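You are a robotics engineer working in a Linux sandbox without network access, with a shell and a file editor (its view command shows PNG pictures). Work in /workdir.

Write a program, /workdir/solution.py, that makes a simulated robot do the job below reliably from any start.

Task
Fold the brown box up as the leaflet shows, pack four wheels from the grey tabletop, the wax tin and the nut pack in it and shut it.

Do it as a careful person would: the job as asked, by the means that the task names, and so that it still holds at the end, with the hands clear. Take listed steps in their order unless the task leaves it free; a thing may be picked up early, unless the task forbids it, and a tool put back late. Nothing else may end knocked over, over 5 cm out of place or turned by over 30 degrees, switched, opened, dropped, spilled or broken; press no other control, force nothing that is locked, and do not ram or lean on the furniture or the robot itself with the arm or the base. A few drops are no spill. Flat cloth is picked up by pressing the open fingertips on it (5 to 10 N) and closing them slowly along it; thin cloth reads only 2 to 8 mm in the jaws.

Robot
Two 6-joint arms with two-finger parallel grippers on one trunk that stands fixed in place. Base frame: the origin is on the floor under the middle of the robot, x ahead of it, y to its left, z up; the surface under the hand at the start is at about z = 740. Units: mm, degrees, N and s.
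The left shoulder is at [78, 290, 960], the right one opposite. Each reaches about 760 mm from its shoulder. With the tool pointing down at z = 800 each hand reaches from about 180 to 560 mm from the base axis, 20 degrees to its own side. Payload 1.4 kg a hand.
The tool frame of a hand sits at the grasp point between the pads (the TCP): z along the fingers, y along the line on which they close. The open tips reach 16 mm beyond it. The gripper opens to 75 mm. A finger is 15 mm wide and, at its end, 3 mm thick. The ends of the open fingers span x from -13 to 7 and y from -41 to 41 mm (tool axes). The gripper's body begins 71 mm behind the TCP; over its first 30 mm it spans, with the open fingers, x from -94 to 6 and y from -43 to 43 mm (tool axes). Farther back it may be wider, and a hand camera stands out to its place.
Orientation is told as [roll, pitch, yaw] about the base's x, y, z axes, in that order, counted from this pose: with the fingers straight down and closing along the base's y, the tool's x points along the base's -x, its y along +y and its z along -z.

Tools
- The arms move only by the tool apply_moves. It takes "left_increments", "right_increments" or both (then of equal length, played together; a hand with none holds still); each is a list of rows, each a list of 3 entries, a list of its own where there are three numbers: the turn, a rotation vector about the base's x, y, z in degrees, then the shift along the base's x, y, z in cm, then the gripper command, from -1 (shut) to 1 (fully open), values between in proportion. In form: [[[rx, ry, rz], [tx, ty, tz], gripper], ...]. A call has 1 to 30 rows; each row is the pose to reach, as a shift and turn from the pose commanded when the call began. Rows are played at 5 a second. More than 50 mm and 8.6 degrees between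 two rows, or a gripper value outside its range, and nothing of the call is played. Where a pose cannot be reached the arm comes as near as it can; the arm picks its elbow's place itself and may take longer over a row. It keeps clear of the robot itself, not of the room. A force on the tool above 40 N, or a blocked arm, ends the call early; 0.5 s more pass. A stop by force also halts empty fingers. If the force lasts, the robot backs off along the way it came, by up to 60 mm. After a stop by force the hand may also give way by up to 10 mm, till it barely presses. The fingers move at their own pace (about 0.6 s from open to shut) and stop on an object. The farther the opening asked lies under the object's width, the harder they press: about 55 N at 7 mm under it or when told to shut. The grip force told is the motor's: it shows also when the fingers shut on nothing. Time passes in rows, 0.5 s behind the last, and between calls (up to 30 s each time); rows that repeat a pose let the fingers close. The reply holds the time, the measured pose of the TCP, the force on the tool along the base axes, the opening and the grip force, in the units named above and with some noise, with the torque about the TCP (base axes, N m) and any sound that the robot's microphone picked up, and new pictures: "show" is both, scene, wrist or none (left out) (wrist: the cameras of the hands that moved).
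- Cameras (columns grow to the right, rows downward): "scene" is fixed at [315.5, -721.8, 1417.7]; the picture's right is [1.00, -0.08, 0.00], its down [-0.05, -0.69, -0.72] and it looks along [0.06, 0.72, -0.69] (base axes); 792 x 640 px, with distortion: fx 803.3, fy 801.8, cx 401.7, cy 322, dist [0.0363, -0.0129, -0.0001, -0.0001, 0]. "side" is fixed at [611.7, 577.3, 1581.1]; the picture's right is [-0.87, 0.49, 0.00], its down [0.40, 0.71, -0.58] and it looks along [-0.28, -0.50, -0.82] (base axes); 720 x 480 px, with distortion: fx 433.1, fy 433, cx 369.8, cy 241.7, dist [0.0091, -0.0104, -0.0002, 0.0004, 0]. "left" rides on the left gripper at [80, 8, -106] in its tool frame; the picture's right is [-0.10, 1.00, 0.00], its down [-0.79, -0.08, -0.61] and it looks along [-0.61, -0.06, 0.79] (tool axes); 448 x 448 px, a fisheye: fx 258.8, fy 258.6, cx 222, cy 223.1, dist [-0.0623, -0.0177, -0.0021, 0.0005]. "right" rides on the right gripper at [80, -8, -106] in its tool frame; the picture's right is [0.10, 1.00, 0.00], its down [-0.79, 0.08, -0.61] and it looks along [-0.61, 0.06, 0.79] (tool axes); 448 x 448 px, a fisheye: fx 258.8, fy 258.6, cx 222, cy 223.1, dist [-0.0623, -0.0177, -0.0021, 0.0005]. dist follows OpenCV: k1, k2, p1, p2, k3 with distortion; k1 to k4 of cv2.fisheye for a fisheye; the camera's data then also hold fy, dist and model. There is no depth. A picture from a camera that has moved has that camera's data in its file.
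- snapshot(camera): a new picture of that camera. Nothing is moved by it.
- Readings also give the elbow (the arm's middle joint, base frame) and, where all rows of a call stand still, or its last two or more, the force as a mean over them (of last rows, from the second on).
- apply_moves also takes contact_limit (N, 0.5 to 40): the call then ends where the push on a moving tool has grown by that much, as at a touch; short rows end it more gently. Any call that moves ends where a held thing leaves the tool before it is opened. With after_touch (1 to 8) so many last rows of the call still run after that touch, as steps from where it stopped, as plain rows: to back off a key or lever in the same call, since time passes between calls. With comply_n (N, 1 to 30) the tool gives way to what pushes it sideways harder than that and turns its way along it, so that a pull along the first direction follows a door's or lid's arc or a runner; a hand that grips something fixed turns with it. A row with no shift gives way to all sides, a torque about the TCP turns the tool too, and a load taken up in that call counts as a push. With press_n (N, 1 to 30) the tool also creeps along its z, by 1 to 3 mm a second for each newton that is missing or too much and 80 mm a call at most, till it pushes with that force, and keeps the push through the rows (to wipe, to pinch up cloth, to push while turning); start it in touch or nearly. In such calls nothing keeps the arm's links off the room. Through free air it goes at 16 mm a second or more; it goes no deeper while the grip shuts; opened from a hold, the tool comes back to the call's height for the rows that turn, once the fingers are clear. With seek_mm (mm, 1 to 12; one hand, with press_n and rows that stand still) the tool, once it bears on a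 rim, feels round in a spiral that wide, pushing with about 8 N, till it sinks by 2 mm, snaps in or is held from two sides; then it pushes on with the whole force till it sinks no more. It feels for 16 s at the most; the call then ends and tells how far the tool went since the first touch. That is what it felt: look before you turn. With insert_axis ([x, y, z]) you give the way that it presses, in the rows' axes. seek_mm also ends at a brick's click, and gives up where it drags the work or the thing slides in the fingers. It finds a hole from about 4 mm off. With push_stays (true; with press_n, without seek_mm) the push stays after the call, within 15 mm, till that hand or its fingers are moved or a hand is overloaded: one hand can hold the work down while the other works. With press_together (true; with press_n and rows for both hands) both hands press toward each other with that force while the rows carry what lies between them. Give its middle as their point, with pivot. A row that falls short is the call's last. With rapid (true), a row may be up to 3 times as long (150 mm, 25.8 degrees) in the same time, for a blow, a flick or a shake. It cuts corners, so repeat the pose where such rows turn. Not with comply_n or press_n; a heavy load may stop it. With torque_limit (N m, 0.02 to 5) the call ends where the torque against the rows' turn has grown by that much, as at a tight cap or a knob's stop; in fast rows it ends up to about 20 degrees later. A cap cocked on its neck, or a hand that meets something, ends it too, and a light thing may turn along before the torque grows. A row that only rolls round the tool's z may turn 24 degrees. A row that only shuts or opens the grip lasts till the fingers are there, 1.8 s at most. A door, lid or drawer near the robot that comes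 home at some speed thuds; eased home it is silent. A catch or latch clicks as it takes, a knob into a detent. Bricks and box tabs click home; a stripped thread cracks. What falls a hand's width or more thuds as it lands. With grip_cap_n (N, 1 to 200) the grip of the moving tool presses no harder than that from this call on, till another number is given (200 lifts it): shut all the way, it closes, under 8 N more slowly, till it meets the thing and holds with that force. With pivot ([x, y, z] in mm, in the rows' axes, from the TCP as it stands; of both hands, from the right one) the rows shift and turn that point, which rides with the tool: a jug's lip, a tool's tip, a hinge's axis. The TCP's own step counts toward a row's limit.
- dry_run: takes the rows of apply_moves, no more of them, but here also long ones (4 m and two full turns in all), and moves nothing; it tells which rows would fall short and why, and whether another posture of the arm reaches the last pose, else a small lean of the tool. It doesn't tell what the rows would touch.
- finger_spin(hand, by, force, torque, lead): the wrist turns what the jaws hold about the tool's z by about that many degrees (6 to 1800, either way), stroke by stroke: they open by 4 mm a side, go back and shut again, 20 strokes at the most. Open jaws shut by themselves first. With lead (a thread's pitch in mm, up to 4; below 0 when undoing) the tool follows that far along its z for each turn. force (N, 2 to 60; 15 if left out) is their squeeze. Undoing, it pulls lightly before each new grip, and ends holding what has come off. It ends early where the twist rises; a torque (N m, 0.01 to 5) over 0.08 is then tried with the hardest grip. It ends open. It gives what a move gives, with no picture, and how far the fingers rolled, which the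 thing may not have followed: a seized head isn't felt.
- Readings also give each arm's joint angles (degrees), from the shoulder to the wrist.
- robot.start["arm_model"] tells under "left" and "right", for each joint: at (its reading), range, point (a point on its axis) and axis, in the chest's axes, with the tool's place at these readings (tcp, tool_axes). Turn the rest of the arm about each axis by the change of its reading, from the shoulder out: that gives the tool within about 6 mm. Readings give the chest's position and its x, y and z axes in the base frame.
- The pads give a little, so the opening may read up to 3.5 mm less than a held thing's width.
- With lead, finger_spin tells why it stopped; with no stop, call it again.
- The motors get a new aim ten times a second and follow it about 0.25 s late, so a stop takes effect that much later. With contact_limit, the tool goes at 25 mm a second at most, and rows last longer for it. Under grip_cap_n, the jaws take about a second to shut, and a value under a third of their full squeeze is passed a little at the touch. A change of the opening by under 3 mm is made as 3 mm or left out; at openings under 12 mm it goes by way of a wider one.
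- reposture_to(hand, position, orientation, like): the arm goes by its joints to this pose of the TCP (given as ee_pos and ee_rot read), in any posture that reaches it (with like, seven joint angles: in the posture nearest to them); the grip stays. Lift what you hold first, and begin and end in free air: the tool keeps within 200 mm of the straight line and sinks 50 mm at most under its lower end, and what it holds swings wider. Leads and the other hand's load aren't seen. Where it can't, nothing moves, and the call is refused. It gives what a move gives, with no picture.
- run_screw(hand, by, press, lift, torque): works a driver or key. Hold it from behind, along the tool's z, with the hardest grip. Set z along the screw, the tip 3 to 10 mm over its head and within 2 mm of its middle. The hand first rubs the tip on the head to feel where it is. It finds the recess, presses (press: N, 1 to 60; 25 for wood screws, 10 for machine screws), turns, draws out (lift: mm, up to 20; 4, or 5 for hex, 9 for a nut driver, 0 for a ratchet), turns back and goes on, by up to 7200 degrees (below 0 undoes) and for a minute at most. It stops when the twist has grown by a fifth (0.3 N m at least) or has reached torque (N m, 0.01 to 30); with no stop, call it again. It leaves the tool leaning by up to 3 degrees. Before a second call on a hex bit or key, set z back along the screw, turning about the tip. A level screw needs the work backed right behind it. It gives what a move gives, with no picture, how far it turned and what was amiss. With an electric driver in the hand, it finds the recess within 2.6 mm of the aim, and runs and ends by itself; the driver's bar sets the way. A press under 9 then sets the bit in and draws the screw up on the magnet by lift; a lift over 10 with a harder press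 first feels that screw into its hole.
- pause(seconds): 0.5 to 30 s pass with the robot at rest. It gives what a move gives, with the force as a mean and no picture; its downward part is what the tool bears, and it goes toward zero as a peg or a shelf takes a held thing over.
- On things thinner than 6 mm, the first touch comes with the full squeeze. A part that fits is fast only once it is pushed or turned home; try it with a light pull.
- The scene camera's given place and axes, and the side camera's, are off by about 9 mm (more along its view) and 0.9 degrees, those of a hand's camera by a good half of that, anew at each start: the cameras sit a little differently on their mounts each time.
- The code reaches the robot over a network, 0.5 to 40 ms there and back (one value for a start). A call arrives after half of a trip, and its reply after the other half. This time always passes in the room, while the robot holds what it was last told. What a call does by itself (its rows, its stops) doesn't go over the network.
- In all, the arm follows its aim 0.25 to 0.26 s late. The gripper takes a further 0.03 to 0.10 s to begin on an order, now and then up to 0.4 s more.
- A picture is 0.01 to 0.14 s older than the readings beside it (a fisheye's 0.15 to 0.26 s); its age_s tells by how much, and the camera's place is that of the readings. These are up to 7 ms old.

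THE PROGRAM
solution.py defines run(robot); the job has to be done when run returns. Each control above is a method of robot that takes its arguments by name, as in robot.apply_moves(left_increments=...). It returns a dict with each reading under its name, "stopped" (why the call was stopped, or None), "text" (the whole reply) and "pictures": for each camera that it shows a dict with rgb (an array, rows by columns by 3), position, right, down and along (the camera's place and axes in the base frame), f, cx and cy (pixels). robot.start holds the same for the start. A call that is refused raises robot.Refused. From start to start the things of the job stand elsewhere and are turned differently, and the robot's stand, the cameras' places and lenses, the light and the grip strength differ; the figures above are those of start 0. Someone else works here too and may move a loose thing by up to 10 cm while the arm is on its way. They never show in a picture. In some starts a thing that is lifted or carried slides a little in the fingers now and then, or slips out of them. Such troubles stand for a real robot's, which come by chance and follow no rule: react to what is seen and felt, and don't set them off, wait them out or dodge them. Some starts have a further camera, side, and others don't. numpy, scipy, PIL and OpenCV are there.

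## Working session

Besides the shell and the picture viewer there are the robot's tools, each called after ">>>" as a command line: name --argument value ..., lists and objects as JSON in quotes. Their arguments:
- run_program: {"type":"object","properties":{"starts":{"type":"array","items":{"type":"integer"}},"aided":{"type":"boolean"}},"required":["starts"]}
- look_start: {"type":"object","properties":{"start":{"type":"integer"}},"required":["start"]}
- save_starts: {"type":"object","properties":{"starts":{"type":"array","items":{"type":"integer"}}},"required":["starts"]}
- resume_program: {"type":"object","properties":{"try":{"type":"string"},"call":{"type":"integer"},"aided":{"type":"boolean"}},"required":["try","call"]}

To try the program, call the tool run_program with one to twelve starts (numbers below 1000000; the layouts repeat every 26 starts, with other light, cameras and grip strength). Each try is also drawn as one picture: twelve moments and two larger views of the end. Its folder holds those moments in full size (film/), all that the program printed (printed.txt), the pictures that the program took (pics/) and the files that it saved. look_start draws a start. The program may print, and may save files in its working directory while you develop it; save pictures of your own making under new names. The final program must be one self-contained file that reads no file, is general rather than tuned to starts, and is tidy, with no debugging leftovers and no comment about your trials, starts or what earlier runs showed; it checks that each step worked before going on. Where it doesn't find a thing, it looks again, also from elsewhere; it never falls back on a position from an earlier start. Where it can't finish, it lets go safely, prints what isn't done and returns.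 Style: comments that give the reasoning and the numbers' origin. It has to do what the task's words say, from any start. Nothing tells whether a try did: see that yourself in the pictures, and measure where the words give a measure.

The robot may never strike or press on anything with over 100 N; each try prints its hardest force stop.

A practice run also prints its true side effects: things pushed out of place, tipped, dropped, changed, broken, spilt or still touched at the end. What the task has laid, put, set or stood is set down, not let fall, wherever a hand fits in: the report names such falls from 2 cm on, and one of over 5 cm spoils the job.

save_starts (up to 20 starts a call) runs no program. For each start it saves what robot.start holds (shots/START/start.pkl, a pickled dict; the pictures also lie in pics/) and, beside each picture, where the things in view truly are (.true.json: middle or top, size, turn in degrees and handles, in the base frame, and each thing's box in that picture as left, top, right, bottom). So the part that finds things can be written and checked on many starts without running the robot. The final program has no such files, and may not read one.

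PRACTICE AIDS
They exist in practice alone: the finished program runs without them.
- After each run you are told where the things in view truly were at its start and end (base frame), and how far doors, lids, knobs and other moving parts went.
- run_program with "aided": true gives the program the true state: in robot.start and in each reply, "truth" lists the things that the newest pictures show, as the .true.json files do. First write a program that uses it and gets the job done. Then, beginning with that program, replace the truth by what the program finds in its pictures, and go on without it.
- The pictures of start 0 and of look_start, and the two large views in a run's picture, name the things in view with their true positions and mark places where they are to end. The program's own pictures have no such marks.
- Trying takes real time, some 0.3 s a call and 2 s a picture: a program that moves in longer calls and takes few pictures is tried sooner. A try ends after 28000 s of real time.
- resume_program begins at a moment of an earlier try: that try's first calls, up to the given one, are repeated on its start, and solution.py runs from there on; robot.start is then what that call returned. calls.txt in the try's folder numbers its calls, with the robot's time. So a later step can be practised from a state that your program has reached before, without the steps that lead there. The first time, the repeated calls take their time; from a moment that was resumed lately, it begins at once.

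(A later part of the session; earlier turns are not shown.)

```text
truly, at the start (base frame, mm): brown box middle [331.0, -49.0, 741.0], turned -105.0 degrees; wheel middle [423.0, 292.0, 754.0], turned -35.0 degrees; brown box inside top [332.0, -49.0, 743.0], turned -105.0 degrees; wheel middle [298.0, 186.0, 754.0], turned -107.0 degrees; wheel middle [329.0, 296.0, 754.0], turned -101.0 degrees; wheel middle [419.0, 194.0, 754.0], turned -74.0 degrees; wax tin middle [299.0, -267.0, 753.0], turned 91.0 degrees; nut pack middle [388.0, -294.0, 751.0], turned 12.0 degrees; brown box left side middle [367.0, 83.0, 741.0], turned to 0.0 degrees (shut 90.0, open 0.0); brown box left front ear middle [263.0, 111.0, 741.0], turned to -0.0 degrees (shut 90.0, open 0.0); brown box right side middle [294.0, -180.0, 741.0], turned to 0.0 degrees (shut 90.0, open 0.0); brown box back wall middle [433.0, -77.0, 741.0], turned to -0.0 degrees (shut 90.0, open 0.0); brown box front wall middle [228.0, -20.0, 741.0], turned to -0.0 degrees (shut 90.0, open 0.0); brown box right back ear middle [396.0, -208.0, 741.0], turned to 0.0 degrees (shut 90.0, open 0.0); brown box right front ear middle [191.0, -151.0, 741.0], turned to -0.0 degrees (shut 90.0, open 0.0); brown box left back ear middle [469.0, 54.0, 741.0], turned to 0.0 degrees (shut 90.0, open 0.0)
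truly, at the end (base frame, mm): brown box middle [427.0, -24.0, 741.0], turned 155.0 degrees; brown box inside top [427.0, -26.0, 743.0], turned 155.0 degrees; brown box right side middle [326.0, 24.0, 766.0], turned to 89.7 degrees (shut 90.0, open 0.0); brown box right lid wing middle [329.0, 18.0, 770.0], turned to 90.5 degrees (shut 90.0, open 0.0); brown box wall top middle [461.0, 47.0, 791.0], turned to 82.6 degrees (shut 90.0, open 0.0); brown box front wall middle [462.0, 50.0, 766.0], turned to 89.5 degrees (shut 90.0, open 0.0); brown box inner wall middle [459.0, 44.0, 767.0], turned to 96.5 degrees (shut 90.0, open 0.0); brown box lid flap middle [457.0, 40.0, 768.0], turned to 86.7 degrees (shut 90.0, open 0.0); brown box lid middle [424.0, -30.0, 789.0], turned to 93.0 degrees (shut 90.0, open 0.0); brown box back wall middle [392.0, -99.0, 766.0], turned to 87.7 degrees (shut 90.0, open 0.0); leaflet middle [646.0, 347.0, 873.0], turned -74.0 degrees; brown box left side middle [528.0, -72.0, 766.0], turned to 89.7 degrees (shut 90.0, open 0.0)
truly, parts that move: brown box left side turns from 90 (shut) to 0 (open) degrees: 0 at the start, 0 to 138.4 on the way, 89.7 at the end; brown box left front ear turns from 90 (shut) to 0 (open) degrees: -0 at the start, -5.8 to 158.3 on the way, 89.6 at the end; brown box right side turns from 90 (shut) to 0 (open) degrees: 0 at the start, 0 to 140.9 on the way, 89.7 at the end; brown box back wall turns from 90 (shut) to 0 (open) degrees: -0 at the start, -1.6 to 89.8 on the way, 87.7 at the end; brown box front wall turns from 90 (shut) to 0 (open) degrees: -0 at the start, -0 to 91.3 on the way, 89.5 at the end; brown box right back ear turns from 90 (shut) to 0 (open) degrees: 0 at the start, -12.4 to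 162.1 on the way, 93.8 at the end; brown box right front ear turns from 90 (shut) to 0 (open) degrees: -0 at the start, -10.3 to 157.2 on the way, 89.6 at the end; brown box left back ear turns from 90 (shut) to 0 (open) degrees: 0 at the start, -5.9 to 161.5 on the way, 91.8 at the end
Done: the box is folded, packed and shut.

start 5027: the program ran to its end; ended at 1423 s after 639 calls; force stops 0; side effects: none; picture: runs/079_start5027/film.png
truly, at the start (base frame, mm): brown box middle [359.0, -108.0, 741.0], turned -114.0 degrees; wheel middle [587.0, 22.0, 754.0], turned -83.0 degrees; brown box inside top [361.0, -109.0, 743.0], turned -114.0 degrees; wheel middle [390.0, 258.0, 754.0], turned -83.0 degrees; wheel middle [395.0, 110.0, 754.0], turned -98.0 degrees; wheel middle [506.0, 192.0, 754.0], turned -45.0 degrees; wax tin middle [314.0, -350.0, 753.0], turned 40.0 degrees; nut pack middle [491.0, -391.0, 751.0], turned 65.0 degrees; brown box right side middle [303.0, -232.0, 741.0], turned to 0.0 degrees (shut 90.0, open 0.0); brown box right front ear middle [205.0, -188.0, 741.0], turned to -0.0 degrees (shut 90.0, open 0.0); brown box front wall middle [262.0, -65.0, 741.0], turned to -0.0 degrees (shut 90.0, open 0.0); brown box wall top middle [237.0, -53.0, 741.0], turned to -0.0 degrees (shut 90.0, open 0.0); brown box inner wall middle [212.0, -42.0, 741.0], turned to -0.0 degrees (shut 90.0, open 0.0); brown box right back ear middle [400.0, -276.0, 741.0], turned to 0.0 degrees (shut 90.0, open 0.0); brown box back wall middle [456.0, -152.0, 741.0], turned to -0.0 degrees (shut 90.0, open 0.0); brown box left side middle [415.0, 16.0, 741.0], turned to 0.0 degrees (shut 90.0, open 0.0)
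truly, at the end (base frame, mm): brown box middle [433.0, -18.0, 741.0], turned 156.0 degrees; brown box inside top [433.0, -19.0, 743.0], turned 156.0 degrees; brown box right side middle [332.0, 28.0, 766.0], turned to 89.7 degrees (shut 90.0, open 0.0); brown box right lid wing middle [334.0, 22.0, 768.0], turned to 91.1 degrees (shut 90.0, open 0.0); brown box wall top middle [466.0, 54.0, 791.0], turned to 81.4 degrees (shut 90.0, open 0.0); brown box front wall middle [467.0, 57.0, 766.0], turned to 89.5 degrees (shut 90.0, open 0.0); brown box inner wall middle [464.0, 50.0, 767.0], turned to 97.6 degrees (shut 90.0, open 0.0); brown box lid flap middle [462.0, 46.0, 764.0], turned to 84.9 degrees (shut 90.0, open 0.0); brown box lid middle [430.0, -24.0, 787.0], turned to 94.9 degrees (shut 90.0, open 0.0); brown box back wall middle [399.0, -93.0, 766.0], turned to 87.6 degrees (shut 90.0, open 0.0); brown box left lid wing middle [529.0, -67.0, 768.0], turned to 89.7 degrees (shut 90.0, open 0.0); brown box left side middle [535.0, -64.0, 766.0], turned to 89.7 degrees (shut 90.0, open 0.0)
truly, parts that move: brown box right side turns from 90 (shut) to 0 (open) degrees: 0 at the start, 0 to 140.4 on the way, 89.7 at the end; brown box right front ear turns from 90 (shut) to 0 (open) degrees: -0 at the start, -9.2 to 156.8 on the way, 89.6 at the end; brown box front wall turns from 90 (shut) to 0 (open) degrees: -0 at the start, -0 to 91.5 on the way, 89.5 at the end; brown box wall top turns from 90 (shut) to 0 (open) degrees: -0 at the start, -0 to 89.2 on the way, 81.4 at the end; brown box inner wall turns from 90 (shut) to 0 (open) degrees: -0 at the start, -0 to 110.7 on the way, 97.6 at the end; brown box right back ear turns from 90 (shut) to 0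 (open) degrees: 0 at the start, -11.2 to 161 on the way, 93.4 at the end; brown box back wall turns from 90 (shut) to 0 (open) degrees: -0 at the start, -0.3 to 87.6 on the way, 87.6 at the end; brown box left side turns from 90 (shut) to 0 (open) degrees: 0 at the start, 0 to 139.1 on the way, 89.7 at the end
trying again, since the wheel is not between the jaws
Done: the box is folded, packed and shut.

start 5029: the program ran to its end; ended at 1353 s after 610 calls; force stops 0; side effects: none; picture: runs/079_start5029/film.png
truly, at the start (base frame, mm): brown box middle [392.0, 13.0, 741.0], turned -87.0 degrees; wheel middle [404.0, 256.0, 754.0], turned -85.0 degrees; brown box inside top [394.0, 13.0, 743.0], turned -87.0 degrees; wheel middle [487.0, 393.0, 754.0], turned -7.0 degrees; wheel middle [361.0, 405.0, 754.0], turned -107.0 degrees; wheel middle [532.0, 248.0, 754.0], turned -68.0 degrees; wax tin middle [378.0, -293.0, 753.0], turned -62.0 degrees; nut pack middle [493.0, -237.0, 751.0], turned -32.0 degrees; brown box left front ear middle [277.0, 143.0, 741.0], turned to -0.0 degrees (shut 90.0, open 0.0); brown box left side middle [384.0, 149.0, 741.0], turned to 0.0 degrees (shut 90.0, open 0.0); brown box right front ear middle [292.0, -129.0, 741.0], turned to -0.0 degrees (shut 90.0, open 0.0); brown box wall top middle [258.0, 5.0, 741.0], turned to -0.0 degrees (shut 90.0, open 0.0); brown box front wall middle [286.0, 7.0, 741.0], turned to -0.0 degrees (shut 90.0, open 0.0); brown box inner wall middle [231.0, 4.0, 741.0], turned to -0.0 degrees (shut 90.0, open 0.0); brown box right side middle [400.0, -123.0, 741.0], turned to 0.0 degrees (shut 90.0, open 0.0); brown box left back ear middle [490.0, 155.0, 741.0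], turned to 0.0 degrees (shut 90.0, open 0.0)
truly, at the end (base frame, mm): brown box middle [431.0, -24.0, 741.0], turned 154.0 degrees; brown box inside top [430.0, -26.0, 743.0], turned 154.0 degrees; brown box right side middle [330.0, 24.0, 766.0], turned to 89.7 degrees (shut 90.0, open 0.0); brown box right lid wing middle [333.0, 18.0, 769.0], turned to 91.1 degrees (shut 90.0, open 0.0); brown box wall top middle [465.0, 47.0, 791.0], turned to 82.4 degrees (shut 90.0, open 0.0); brown box front wall middle [466.0, 50.0, 766.0], turned to 89.5 degrees (shut 90.0, open 0.0); brown box inner wall middle [463.0, 43.0, 767.0], turned to 96.7 degrees (shut 90.0, open 0.0); brown box lid flap middle [461.0, 39.0, 765.0], turned to 85.4 degrees (shut 90.0, open 0.0); brown box lid middle [428.0, -31.0, 788.0], turned to 94.4 degrees (shut 90.0, open 0.0); brown box back wall middle [395.0, -99.0, 766.0], turned to 87.6 degrees (shut 90.0, open 0.0); brown box left back ear middle [473.0, -131.0, 766.0], turned to 89.9 degrees (shut 90.0, open 0.0); brown box left lid wing middle [526.0, -75.0, 769.0], turned to 89.8 degrees (shut 90.0, open 0.0); brown box left side middle [532.0, -72.0, 766.0], turned to 89.7 degrees (shut 90.0, open 0.0)
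truly, parts that move: brown box left front ear turns from 90 (shut) to 0 (open) degrees: -0 at the start, -5.9 to 160.1 on the way, 89.6 at the end; brown box left side turns from 90 (shut) to 0 (open) degrees: 0 at the start, 0 to 138.5 on the way, 89.7 at the end; brown box right front ear turns from 90 (shut) to 0 (open) degrees: -0 at the start, -9.8 to 156.8 on the way, 89.6 at the end; brown box wall top turns from 90 (shut) to 0 (open) degrees: -0 at the start, -0 to 90.7 on the way, 82.4 at the end; brown box front wall turns from 90 (shut) to 0 (open) degrees: -0 at the start, -0 to 91.4 on the way, 89.5 at the end; brown box inner wall turns from 90 (shut) to 0 (open) degrees: -0 at the start, -0 to 110.9 on the way, 96.7 at the end; brown box right side turns from 90 (shut) to 0 (open) degrees: 0 at the start, 0 to 140.7 on the way, 89.7 at the end; brown box left back ear turns from 90 (shut) to 0 (open) degrees: 0 at the start, -6.1 to 163.6 on the way, 89.9 at the end
trying again, since the wax tin is no longer where it was seen
Done: the box is folded, packed and shut.

start 5031: the program ran to its end; ended at 1187 s after 612 calls; force stops 1, the hardest at 40 N; side effects: none; picture: runs/079_start5031/film.png
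truly, at the start (base frame, mm): brown box middle [401.0, -60.0, 741.0], turned -107.0 degrees; wheel middle [578.0, 245.0, 754.0], turned -51.0 degrees; brown box inside top [403.0, -61.0, 743.0], turned -107.0 degrees; wheel middle [479.0, 235.0, 754.0], turned -101.0 degrees; wheel middle [563.0, 141.0, 754.0], turned -56.0 degrees; wheel middle [463.0, 153.0, 754.0], turned -89.0 degrees; wax tin middle [531.0, -391.0, 753.0], turned -110.0 degrees; nut pack middle [640.0, -337.0, 751.0], turned 19.0 degrees; brown box right side middle [361.0, -190.0, 741.0], turned to 0.0 degrees (shut 90.0, open 0.0); brown box right front ear middle [259.0, -158.0, 741.0], turned to -0.0 degrees (shut 90.0, open 0.0); brown box right back ear middle [462.0, -221.0, 741.0], turned to 0.0 degrees (shut 90.0, open 0.0); brown box front wall middle [300.0, -29.0, 741.0], turned to -0.0 degrees (shut 90.0, open 0.0); brown box wall top middle [273.0, -20.0, 741.0], turned to -0.0 degrees (shut 90.0, open 0.0); brown box back wall middle [503.0, -92.0, 741.0], turned to -0.0 degrees (shut 90.0, open 0.0); brown box inner wall middle [247.0, -12.0, 741.0], turned to -0.0 degrees (shut 90.0, open 0.0); brown box right lid wing middle [565.0, -243.0, 741.0], turned to 0.0 degrees (shut 90.0, open 0.0)
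truly, at the end (base frame, mm): brown box middle [452.0, -56.0, 742.0], turned -136.0 degrees; wheel middle [380.0, 230.0, 754.0], turned -83.0 degrees; brown box inside top [453.0, -57.0, 743.0], turned -136.0 degrees; wheel middle [417.0, 306.0, 754.0], turned -79.0 degrees; wheel middle [380.0, 385.0, 754.0], turned -44.0 degrees; wheel middle [479.0, 235.0, 754.0], turned -101.0 degrees; wax tin middle [416.0, -419.0, 753.0], turned -117.0 degrees; nut pack middle [352.0, -497.0, 751.0], turned 58.0 degrees; brown box wall top middle [373.0, 24.0, 784.0], turned to 25.3 degrees (shut 90.0, open 0.0); brown box inner wall middle [388.0, 10.0, 798.0], turned to 75.7 degrees (shut 90.0, open 0.0); brown box front wall middle [384.0, 13.0, 761.0], turned to 52.6 degrees (shut 90.0, open 0.0); brown box left front ear middle [457.0, 61.0, 770.0], turned to 87.8 degrees (shut 90.0, open 0.0); brown box right back ear middle [443.0, -212.0, 766.0], turned to -2.2 degrees (shut 90.0, open 0.0); brown box right side middle [370.0, -136.0, 766.0], turned to 83.6 degrees (shut 90.0, open 0.0); brown box right front ear middle [335.0, -59.0, 769.0], turned to 88.2 degrees (shut 90.0, open 0.0); brown box right lid wing middle [509.0, -294.0, 742.0], turned to 1.3 degrees (shut 90.0, open 0.0)
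truly, parts that move: brown box right side turns from 90 (shut) to 0 (open) degrees: 0 at the start, 0 to 141.1 on the way, 83.6 at the end; brown box right front ear turns from 90 (shut) to 0 (open) degrees: -0 at the start, -10.8 to 154.9 on the way, 88.2 at the end; brown box right back ear turns from 90 (shut) to 0 (open) degrees: 0 at the start, -13.1 to 50.2 on the way, -2.2 at the end; brown box front wall turns from 90 (shut) to 0 (open) degrees: -0 at the start, -0 to 91.4 on the way, 52.6 at the end; brown box wall top turns from 90 (shut) to 0 (open) degrees: -0 at the start, -2.2 to 84.7 on the way, 25.3 at the end; brown box back wall turns from 90 (shut) to 0 (open) degrees: -0 at the start, -0.9 to 4.3 on the way, -0.5 at the end; brown box inner wall turns from 90 (shut) to 0 (open) degrees: -0 at the start, -0 to 129.8 on the way, 75.7 at the end; brown box right lid wing turns from 90 (shut) to 0 (open) degrees: 0 at the start, 0 to 1.4 on the way, 1.3 at the end
trying again, since the wheel is no longer where it was seen
trying again, since the left hand does not hold the front wall
trying again, since the left hand does not hold the front wall
trying again, since the left hand does not hold the front wall
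trying again, since the left hand does not hold the front wall
Could not fold and lock the front wall: it did not work in 7 tries.
Not done: fold and lock the front wall; fold the right back ear in; fold the left back ear in; raise the back wall and the lid; fold the right wing; fold the left wing; fold the lid's flap; turn the box for packing; pack the wheels, the wax tin and the nut pack; turn the box for shutting; shut the lid.

start 5033: the program ran to its end; ended at 1354 s after 608 calls; force stops 0; side effects: none; picture: runs/079_start5033/film.png
truly, at the start (base frame, mm): brown box middle [314.0, -47.0, 741.0], turned -78.0 degrees; wheel middle [493.0, 292.0, 754.0], turned -46.0 degrees; brown box inside top [316.0, -46.0, 743.0], turned -78.0 degrees; wheel middle [389.0, 301.0, 754.0], turned -71.0 degrees; wheel middle [317.0, 184.0, 754.0], turned -72.0 degrees; wheel middle [465.0, 195.0, 754.0], turned -56.0 degrees; wax tin middle [373.0, -273.0, 753.0], turned 117.0 degrees; nut pack middle [593.0, -317.0, 751.0], turned -70.0 degrees; brown box left side middle [285.0, 86.0, 741.0], turned to 0.0 degrees (shut 90.0, open 0.0); brown box left front ear middle [180.0, 63.0, 741.0], turned to -0.0 degrees (shut 90.0, open 0.0); brown box left back ear middle [388.0, 109.0, 741.0], turned to 0.0 degrees (shut 90.0, open 0.0); brown box front wall middle [210.0, -70.0, 741.0], turned to -0.0 degrees (shut 90.0, open 0.0); brown box wall top middle [183.0, -75.0, 741.0], turned to -0.0 degrees (shut 90.0, open 0.0); brown box back wall middle [418.0, -24.0, 741.0], turned to -0.0 degrees (shut 90.0, open 0.0); brown box inner wall middle [157.0, -81.0, 741.0], turned to -0.0 degrees (shut 90.0, open 0.0); brown box left lid wing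 middle [493.0, 121.0, 741.0], turned to 0.0 degrees (shut 90.0, open 0.0)
truly, at the end (base frame, mm): brown box middle [421.0, -36.0, 741.0], turned 153.0 degrees; brown box inside top [420.0, -37.0, 743.0], turned 153.0 degrees; brown box right side middle [321.0, 14.0, 766.0], turned to 89.7 degrees (shut 90.0, open 0.0); brown box right lid wing middle [323.0, 8.0, 768.0], turned to 90.6 degrees (shut 90.0, open 0.0); brown box wall top middle [456.0, 35.0, 791.0], turned to 83.5 degrees (shut 90.0, open 0.0); brown box front wall middle [457.0, 38.0, 766.0], turned to 89.4 degrees (shut 90.0, open 0.0); brown box inner wall middle [454.0, 31.0, 767.0], turned to 95.6 degrees (shut 90.0, open 0.0); brown box lid flap middle [452.0, 27.0, 764.0], turned to 85.3 degrees (shut 90.0, open 0.0); brown box lid middle [418.0, -42.0, 787.0], turned to 94.5 degrees (shut 90.0, open 0.0); brown box back wall middle [384.0, -110.0, 766.0], turned to 87.7 degrees (shut 90.0, open 0.0); leaflet middle [677.0, 339.0, 873.0], turned -81.0 degrees; brown box left lid wing middle [515.0, -88.0, 769.0], turned to 89.5 degrees (shut 90.0, open 0.0); brown box left side middle [521.0, -85.0, 766.0], turned to 89.7 degrees (shut 90.0, open 0.0)
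truly, parts that move: brown box left side turns from 90 (shut) to 0 (open) degrees: 0 at the start, 0 to 138.8 on the way, 89.7 at the end; brown box left front ear turns from 90 (shut) to 0 (open) degrees: -0 at the start, -6.4 to 158.3 on the way, 89.6 at the end; brown box left back ear turns from 90 (shut) to 0 (open) degrees: 0 at the start, -6.5 to 162.4 on the way, 90.9 at the end; brown box front wall turns from 90 (shut) to 0 (open) degrees: -0 at the start, -0 to 91.5 on the way, 89.4 at the end; brown box wall top turns from 90 (shut) to 0 (open) degrees: -0 at the start, -0 to 93.3 on the way, 83.5 at the end; brown box back wall turns from 90 (shut) to 0 (open) degrees: -0 at the start, -1.6 to 87.9 on the way, 87.7 at the end; brown box inner wall turns from 90 (shut) to 0 (open) degrees: -0 at the start, -0 to 111.6 on the way, 95.6 at the end; brown box left lid wing turns from 90 (shut) to 0 (open) degrees: 0 at the start, 0 to 156 on the way, 89.5 at the end
Done: the box is folded, packed and shut.

start 5035: the program ran to its end; ended at 1366 s after 621 calls; force stops 0; side effects: none; picture: runs/079_start5035/film.png
truly, at the start (base frame, mm): brown box middle [313.0, -52.0, 741.0], turned -94.0 degrees; wheel middle [466.0, 158.0, 754.0], turned -65.0 degrees; brown box inside top [314.0, -52.0, 743.0], turned -94.0 degrees; wheel middle [347.0, 165.0, 754.0], turned -89.0 degrees; wheel middle [471.0, 325.0, 754.0], turned -57.0 degrees; wheel middle [368.0, 261.0, 754.0], turned -99.0 degrees; wax tin middle [321.0, -308.0, 753.0], turned 71.0 degrees; nut pack middle [429.0, -270.0, 751.0], turned 140.0 degrees; brown box back wall middle [419.0, -59.0, 741.0], turned to -0.0 degrees (shut 90.0, open 0.0); brown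 box right side middle [304.0, -188.0, 741.0], turned to 0.0 degrees (shut 90.0, open 0.0); brown box front wall middle [207.0, -46.0, 741.0], turned to -0.0 degrees (shut 90.0, open 0.0); brown box right back ear middle [410.0, -195.0, 741.0], turned to 0.0 degrees (shut 90.0, open 0.0); brown box wall top middle [179.0, -44.0, 741.0], turned to -0.0 degrees (shut 90.0, open 0.0); brown box right front ear middle [197.0, -181.0, 741.0], turned to -0.0 degrees (shut 90.0, open 0.0); brown box left side middle [321.0, 84.0, 741.0], turned to 0.0 degrees (shut 90.0, open 0.0); brown box inner wall middle [152.0, -42.0, 741.0], turned to -0.0 degrees (shut 90.0, open 0.0)
truly, at the end (base frame, mm): brown box middle [424.0, -28.0, 741.0], turned 154.0 degrees; brown box inside top [423.0, -30.0, 743.0], turned 154.0 degrees; brown box right side middle [323.0, 20.0, 766.0], turned to 89.7 degrees (shut 90.0, open 0.0); brown box right lid wing middle [326.0, 13.0, 768.0], turned to 91.2 degrees (shut 90.0, open 0.0); brown box wall top middle [458.0, 42.0, 791.0], turned to 85.0 degrees (shut 90.0, open 0.0); brown box front wall middle [459.0, 45.0, 766.0], turned to 89.4 degrees (shut 90.0, open 0.0); brown box inner wall middle [456.0, 39.0, 767.0], turned to 94.1 degrees (shut 90.0, open 0.0); brown box lid flap middle [454.0, 35.0, 764.0], turned to 84.9 degrees (shut 90.0, open 0.0); brown box lid middle [421.0, -35.0, 787.0], turned to 94.8 degrees (shut 90.0, open 0.0); brown box back wall middle [388.0, -103.0, 766.0], turned to 87.6 degrees (shut 90.0, open 0.0); leaflet middle [648.0, 350.0, 873.0], turned -92.0 degrees; brown box left side middle [524.0, -77.0, 766.0], turned to 89.7 degrees (shut 90.0, open 0.0)
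truly, parts that move: brown box back wall turns from 90 (shut) to 0 (open) degrees: -0 at the start, -1.5 to 87.7 on the way, 87.6 at the end; brown box right side turns from 90 (shut) to 0 (open) degrees: 0 at the start, 0 to 140.9 on the way, 89.7 at the end; brown box front wall turns from 90 (shut) to 0 (open) degrees: -0 at the start, -0 to 91.5 on the way, 89.4 at the end; brown box right back ear turns from 90 (shut) to 0 (open) degrees: 0 at the start, -12.5 to 161.3 on the way, 93.3 at the end; brown box wall top turns from 90 (shut) to 0 (open) degrees: -0 at the start, -0 to 94.7 on the way, 85 at the end; brown box right front ear turns from 90 (shut) to 0 (open) degrees: -0 at the start, -10.2 to 156.4 on the way, 89.6 at the end; brown box left side turns from 90 (shut) to 0 (open) degrees: 0 at the start, 0 to 138.7 on the way, 89.7 at the end; brown box inner wall turns from 90 (shut) to 0 (open) degrees: -0 at the start, -0 to 111.8 on the way, 94.1 at the end
trying again, since the wax tin is not between the jaws
Done: the box is folded, packed and shut.

start 5037: the program ran to its end; ended at 1296 s after 578 calls; force stops 0; side effects: none; picture: runs/079_start5037/film.png
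truly, at the start (base frame, mm): brown box middle [355.0, 39.0, 741.0], turned -84.0 degrees; wheel middle [410.0, 240.0, 754.0], turned -90.0 degrees; brown box inside top [357.0, 40.0, 743.0], turned -84.0 degrees; wheel middle [515.0, 245.0, 754.0], turned -56.0 degrees; wheel middle [451.0, 399.0, 754.0], turned -44.0 degrees; wheel middle [323.0, 308.0, 754.0], turned -81.0 degrees; wax tin middle [368.0, -288.0, 753.0], turned 16.0 degrees; nut pack middle [428.0, -179.0, 751.0], turned 158.0 degrees; brown box right front ear middle [263.0, -108.0, 741.0], turned to -0.0 degrees (shut 90.0, open 0.0); brown box front wall middle [249.0, 28.0, 741.0], turned to -0.0 degrees (shut 90.0, open 0.0); brown box wall top middle [222.0, 25.0, 741.0], turned to -0.0 degrees (shut 90.0, open 0.0); brown box inner wall middle [194.0, 22.0, 741.0], turned to -0.0 degrees (shut 90.0, open 0.0); brown box right side middle [370.0, -96.0, 741.0], turned to 0.0 degrees (shut 90.0, open 0.0); brown box left side middle [340.0, 175.0, 741.0], turned to 0.0 degrees (shut 90.0, open 0.0); brown box left front ear middle [233.0, 163.0, 741.0], turned to -0.0 degrees (shut 90.0, open 0.0); brown box left back ear middle [445.0, 186.0, 741.0], turned to 0.0 degrees (shut 90.0, open 0.0)
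truly, at the end (base frame, mm): brown box middle [434.0, -28.0, 741.0], turned 155.0 degrees; brown box inside top [434.0, -30.0, 743.0], turned 155.0 degrees; brown box right front ear middle [394.0, 78.0, 766.0], turned to 89.6 degrees (shut 90.0, open 0.0); brown box right side middle [333.0, 19.0, 766.0], turned to 89.7 degrees (shut 90.0, open 0.0); brown box right lid wing middle [335.0, 14.0, 768.0], turned to 87.9 degrees (shut 90.0, open 0.0); brown box wall top middle [468.0, 42.0, 791.0], turned to 82.0 degrees (shut 90.0, open 0.0); brown box front wall middle [469.0, 45.0, 766.0], turned to 89.5 degrees (shut 90.0, open 0.0); brown box inner wall middle [466.0, 39.0, 767.0], turned to 97.1 degrees (shut 90.0, open 0.0); brown box lid flap middle [464.0, 35.0, 764.0], turned to 85.1 degrees (shut 90.0, open 0.0); brown box lid middle [431.0, -35.0, 787.0], turned to 94.7 degrees (shut 90.0, open 0.0); brown box back wall middle [399.0, -103.0, 766.0], turned to 87.6 degrees (shut 90.0, open 0.0); brown box left back ear middle [477.0, -135.0, 766.0], turned to 89.4 degrees (shut 90.0, open 0.0); brown box left lid wing middle [529.0, -79.0, 768.0], turned to 89.6 degrees (shut 90.0, open 0.0); brown box left side middle [535.0, -76.0, 766.0], turned to 89.7 degrees (shut 90.0, open 0.0)
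truly, parts that move: brown box right front ear turns from 90 (shut) to 0 (open) degrees: -0 at the start, -8.8 to 157.1 on the way, 89.6 at the end; brown box front wall turns from 90 (shut) to 0 (open) degrees: -0 at the start, -0 to 91.3 on the way, 89.5 at the end; brown box wall top turns from 90 (shut) to 0 (open) degrees: -0 at the start, -0 to 90 on the way, 82 at the end; brown box inner wall turns from 90 (shut) to 0 (open) degrees: -0 at the start, -0 to 110.4 on the way, 97.1 at the end; brown box right side turns from 90 (shut) to 0 (open) degrees: 0 at the start, 0 to 140.2 on the way, 89.7 at the end; brown box left side turns from 90 (shut) to 0 (open) degrees: 0 at the start, 0 to 138.7 on the way, 89.7 at the end; brown box left front ear turns from 90 (shut) to 0 (open) degrees: -0 at the start, -6.3 to 159.4 on the way, 89.6 at the end; brown box left back ear turns from 90 (shut) to 0 (open) degrees: 0 at the start, -6.5 to 160.2 on the way, 89.4 at the end
Done: the box is folded, packed and shut.

start 5039: the program ran to its end; ended at 1361 s after 606 calls; force stops 0; side effects: none; picture: runs/079_start5039/film.png
truly, at the start (base frame, mm): brown box middle [349.0, -30.0, 741.0], turned -107.0 degrees; wheel middle [311.0, 316.0, 754.0], turned -52.0 degrees; brown box inside top [351.0, -31.0, 743.0], turned -107.0 degrees; wheel middle [325.0, 192.0, 754.0], turned -105.0 degrees; wheel middle [415.0, 195.0, 754.0], turned -56.0 degrees; wheel middle [410.0, 334.0, 754.0], turned -71.0 degrees; wax tin middle [259.0, -272.0, 753.0], turned -85.0 degrees; nut pack middle [457.0, -285.0, 751.0], turned -147.0 degrees; brown box left front ear middle [288.0, 132.0, 741.0], turned to -0.0 degrees (shut 90.0, open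 0.0); brown box right front ear middle [206.0, -128.0, 741.0], turned to -0.0 degrees (shut 90.0, open 0.0); brown box left side middle [390.0, 99.0, 741.0], turned to 0.0 degrees (shut 90.0, open 0.0); brown box front wall middle [248.0, 2.0, 741.0], turned to -0.0 degrees (shut 90.0, open 0.0); brown box right side middle [309.0, -160.0, 741.0], turned to 0.0 degrees (shut 90.0, open 0.0); brown box wall top middle [221.0, 10.0, 741.0], turned to -0.0 degrees (shut 90.0, open 0.0); brown box inner wall middle [195.0, 18.0, 741.0], turned to -0.0 degrees (shut 90.0, open 0.0); brown box right back ear middle [409.0, -192.0, 741.0], turned to 0.0 degrees (shut 90.0, open 0.0)
truly, at the end (base frame, mm): brown box middle [416.0, -20.0, 741.0], turned 156.0 degrees; brown box inside top [415.0, -22.0, 743.0], turned 156.0 degrees; brown box right front ear middle [374.0, 85.0, 766.0], turned to 89.6 degrees (shut 90.0, open 0.0); brown box right side middle [315.0, 26.0, 766.0], turned to 89.7 degrees (shut 90.0, open 0.0); brown box right lid wing middle [317.0, 19.0, 768.0], turned to 90.7 degrees (shut 90.0, open 0.0); brown box wall top middle [449.0, 51.0, 791.0], turned to 83.2 degrees (shut 90.0, open 0.0); brown box front wall middle [450.0, 54.0, 766.0], turned to 89.5 degrees (shut 90.0, open 0.0); brown box inner wall middle [447.0, 48.0, 767.0], turned to 95.9 degrees (shut 90.0, open 0.0); brown box lid flap middle [445.0, 43.0, 764.0], turned to 84.9 degrees (shut 90.0, open 0.0); brown box lid middle [413.0, -27.0, 787.0], turned to 94.8 degrees (shut 90.0, open 0.0); brown box right back ear middle [307.0, -57.0, 766.0], turned to 89.8 degrees (shut 90.0, open 0.0); brown box back wall middle [382.0, -96.0, 766.0], turned to 87.6 degrees (shut 90.0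, open 0.0); leaflet middle [632.0, 355.0, 873.0], turned -83.0 degrees; brown box left side middle [518.0, -67.0, 766.0], turned to 89.7 degrees (shut 90.0, open 0.0)
truly, parts that move: brown box left front ear turns from 90 (shut) to 0 (open) degrees: -0 at the start, -6.3 to 155.6 on the way, 89.6 at the end; brown box right front ear turns from 90 (shut) to 0 (open) degrees: -0 at the start, -9 to 156.3 on the way, 89.6 at the end; brown box left side turns from 90 (shut) to 0 (open) degrees: 0 at the start, 0 to 138.7 on the way, 89.7 at the end; brown box front wall turns from 90 (shut) to 0 (open) degrees: -0 at the start, -0 to 91.4 on the way, 89.5 at the end; brown box right side turns from 90 (shut) to 0 (open) degrees: 0 at the start, 0 to 140.3 on the way, 89.7 at the end; brown box wall top turns from 90 (shut) to 0 (open) degrees: -0 at the start, -0 to 92.3 on the way, 83.2 at the end; brown box inner wall turns from 90 (shut) to 0 (open) degrees: -0 at the start, -0 to 112.6 on the way, 95.9 at the end; brown box right back ear turns from 90 (shut) to 0 (open) degrees: 0 at the start, -11.1 to 159.3 on the way, 89.8 at the end
Done: the box is folded, packed and shut.

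start 5041: the program ran to its end; ended at 1455 s after 645 calls; force stops 0; side effects: none; picture: runs/079_start5041/film.png
truly, at the start (base frame, mm): brown box middle [374.0, 26.0, 741.0], turned -122.0 degrees; wheel middle [519.0, 330.0, 754.0], turned -25.0 degrees; brown box inside top [375.0, 25.0, 743.0], turned -122.0 degrees; wheel middle [426.0, 321.0, 754.0], turned -97.0 degrees; wheel middle [491.0, 233.0, 754.0], turned -74.0 degrees; wheel middle [410.0, 240.0, 754.0], turned -90.0 degrees; wax tin middle [595.0, -299.0, 753.0], turned -30.0 degrees; nut pack middle [447.0, -372.0, 751.0], turned 153.0 degrees; brown box right lid wing middle [485.0, -193.0, 741.0], turned to 0.0 degrees (shut 90.0, open 0.0); brown box left front ear middle [355.0, 199.0, 741.0], turned to -0.0 degrees (shut 90.0, open 0.0); brown box right back ear middle [391.0, -145.0, 741.0], turned to 0.0 degrees (shut 90.0, open 0.0); brown box inner wall middle [237.0, 112.0, 741.0], turned to -0.0 degrees (shut 90.0, open 0.0); brown box right side middle [301.0, -89.0, 741.0], turned to 0.0 degrees (shut 90.0, open 0.0)
truly, at the end (base frame, mm): brown box middle [436.0, -22.0, 741.0], turned 155.0 degrees; brown box inside top [435.0, -23.0, 743.0], turned 155.0 degrees; brown box right side middle [334.0, 26.0, 766.0], turned to 89.4 degrees (shut 90.0, open 0.0); brown box right lid wing middle [337.0, 20.0, 771.0], turned to 90.7 degrees (shut 90.0, open 0.0); brown box wall top middle [469.0, 50.0, 791.0], turned to 82.9 degrees (shut 90.0, open 0.0); brown box front wall middle [470.0, 53.0, 766.0], turned to 89.5 degrees (shut 90.0, open 0.0); brown box inner wall middle [467.0, 46.0, 767.0], turned to 96.2 degrees (shut 90.0, open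 0.0); brown box lid flap middle [465.0, 42.0, 769.0], turned to 86.6 degrees (shut 90.0, open 0.0); brown box lid middle [433.0, -28.0, 790.0], turned to 93.1 degrees (shut 90.0, open 0.0); brown box back wall middle [401.0, -96.0, 766.0], turned to 87.5 degrees (shut 90.0, open 0.0); brown box left lid wing middle [531.0, -71.0, 771.0], turned to 90.0 degrees (shut 90.0, open 0.0); brown box left side middle [537.0, -69.0, 766.0], turned to 89.4 degrees (shut 90.0, open 0.0)
truly, parts that move: brown box right lid wing turns from 90 (shut) to 0 (open) degrees: 0 at the start, 0 to 155.3 on the way, 90.7 at the end; brown box left front ear turns from 90 (shut) to 0 (open) degrees: -0 at the start, -6.8 to 157.8 on the way, 89.6 at the end; brown box right back ear turns from 90 (shut) to 0 (open) degrees: 0 at the start, -11.7 to 162 on the way, 93.7 at the end; brown box inner wall turns from 90 (shut) to 0 (open) degrees: -0 at the start, -0 to 110.6 on the way, 96.2 at the end; brown box right side turns from 90 (shut) to 0 (open) degrees: 0 at the start, 0 to 140.6 on the way, 89.4 at the end; brown box front wall turns from 90 (shut) to 0 (open) degrees: -0 at the start, -0 to 91.4 on the way, 89.5 at the end; brown box wall top turns from 90 (shut) to 0 (open) degrees: -0 at the start, -0 to 91.2 on the way, 82.9 at the end; brown box left side turns from 90 (shut) to 0 (open) degrees: 0 at the start, 0 to 139.2 on the way, 89.4 at the end
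trying again, since a move was stopped: stopped in row 5 (right hand): the held thing left the tool; the commanded pose is now the measured one
trying again, since the wax tin is no longer where it was seen
trying again, since the wax tin is no longer where it was seen
trying again, since the wax tin is no longer where it was seen
trying again, since the wax tin is no longer where it was seen
Done: the box is folded, packed and shut.
```

```bash
cd /workdir; wc -l src/*; cat mk.sh; ls dev
```

```text
   243 src/a_geom.py
   514 src/b_see.py
   173 src/c_move.py
   247 src/d_work.py
   228 src/e_pack.py
   542 src/f_fold.py
    61 src/g_job.py
  2008 total
#!/bin/bash
# mk.sh 'python settings' [RUN STATE]... : build solution.py for dev; embeds these states (chosen by the robot's time) and prints the calls to resume from
cat src/[a-y]_*.py dev/dbg.py > solution.py
if [ -f "$1" ]; then cat "$1" >> solution.py; else echo "$1" >> solution.py; fi
shift
python3 - "$@" <<'P'
import sys,glob,base64,re
a=sys.argv[1:]
for name,st in zip(a[::2],a[1::2]):
    run=(glob.glob('runs/'+name)+sorted(glob.glob('runs/%s*'%name)))[0]
    t=re.search(r'SAVED %s t ([\d.]+)'%st,open((glob.glob(run+'/saved.txt')+[run+'/printed.txt'])[0]).read()).group(1)
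    open('solution.py','a').write('\nimport base64\nSTATES[%s]=base64.b64decode(%r)\n'%(t,base64.b64encode(open(f'{run}/{st}.pkl','rb').read())))
    print(run,t,[l[:50] for l in open(run+'/calls.txt') if re.search(r'\b%s\b'%re.escape(t),l[:40])])
P
python3 -m py_compile solution.py
avg.py
blank.npy
cam.py
col.py
dbg.py
dbg_063.py
e1.py
e10.py
e2.py
e3.py
e4.py
e5.py
e6.py
e60.py
e7.py
e8.py
e9.py
ed.py
fake.py
fake_log.py
far.py
fing.py
fit1.py
fit2.py
fit_012_start2.pkl
fit_012_start24.pkl
fw.py
fw.sh
keep.py
kin.py
l3.png
l_new.pkl
l_old.pkl
lag.py
lay.png
lay.py
lib0.py
lst.py
model.py
mont.py
near.py
new.txt
o1.txt
o2.txt
obs.py
off.py
ov.py
placed.py
r2.py
r3.py
r4.py
r5.py
r6.py
reach.npy
reach.py
reach_fit.py
reg.py
scan_053_start22.pkl
scan_053_start7.pkl
set058.py
set076.py
set077.py
sheet0.png
sheet1.png
sheet2.png
side0.png
sol_053.py
solution_078_final.py
sp.py
src_051
src_053
src_055b
src_059
src_063
src_064
src_073
src_078
sub.py
t1.py
t10.py
t11.py
t12.py
t13.py
t14.py
t15.py
t16.py
t17.py
t2.py
t3.py
t4.py
t5.py
t6.py
t7.py
t8.py
t9.py
t_reach.py
t_shut.py
t_skew.py
t_split.py
t_split2.py
tmp.py
top.py
topv.png
v.png
v1.png
v2.png
v_left_1.png
v_left_2.png
v_left_3.png
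v_scene_1.png
verify.py
vis.py
```

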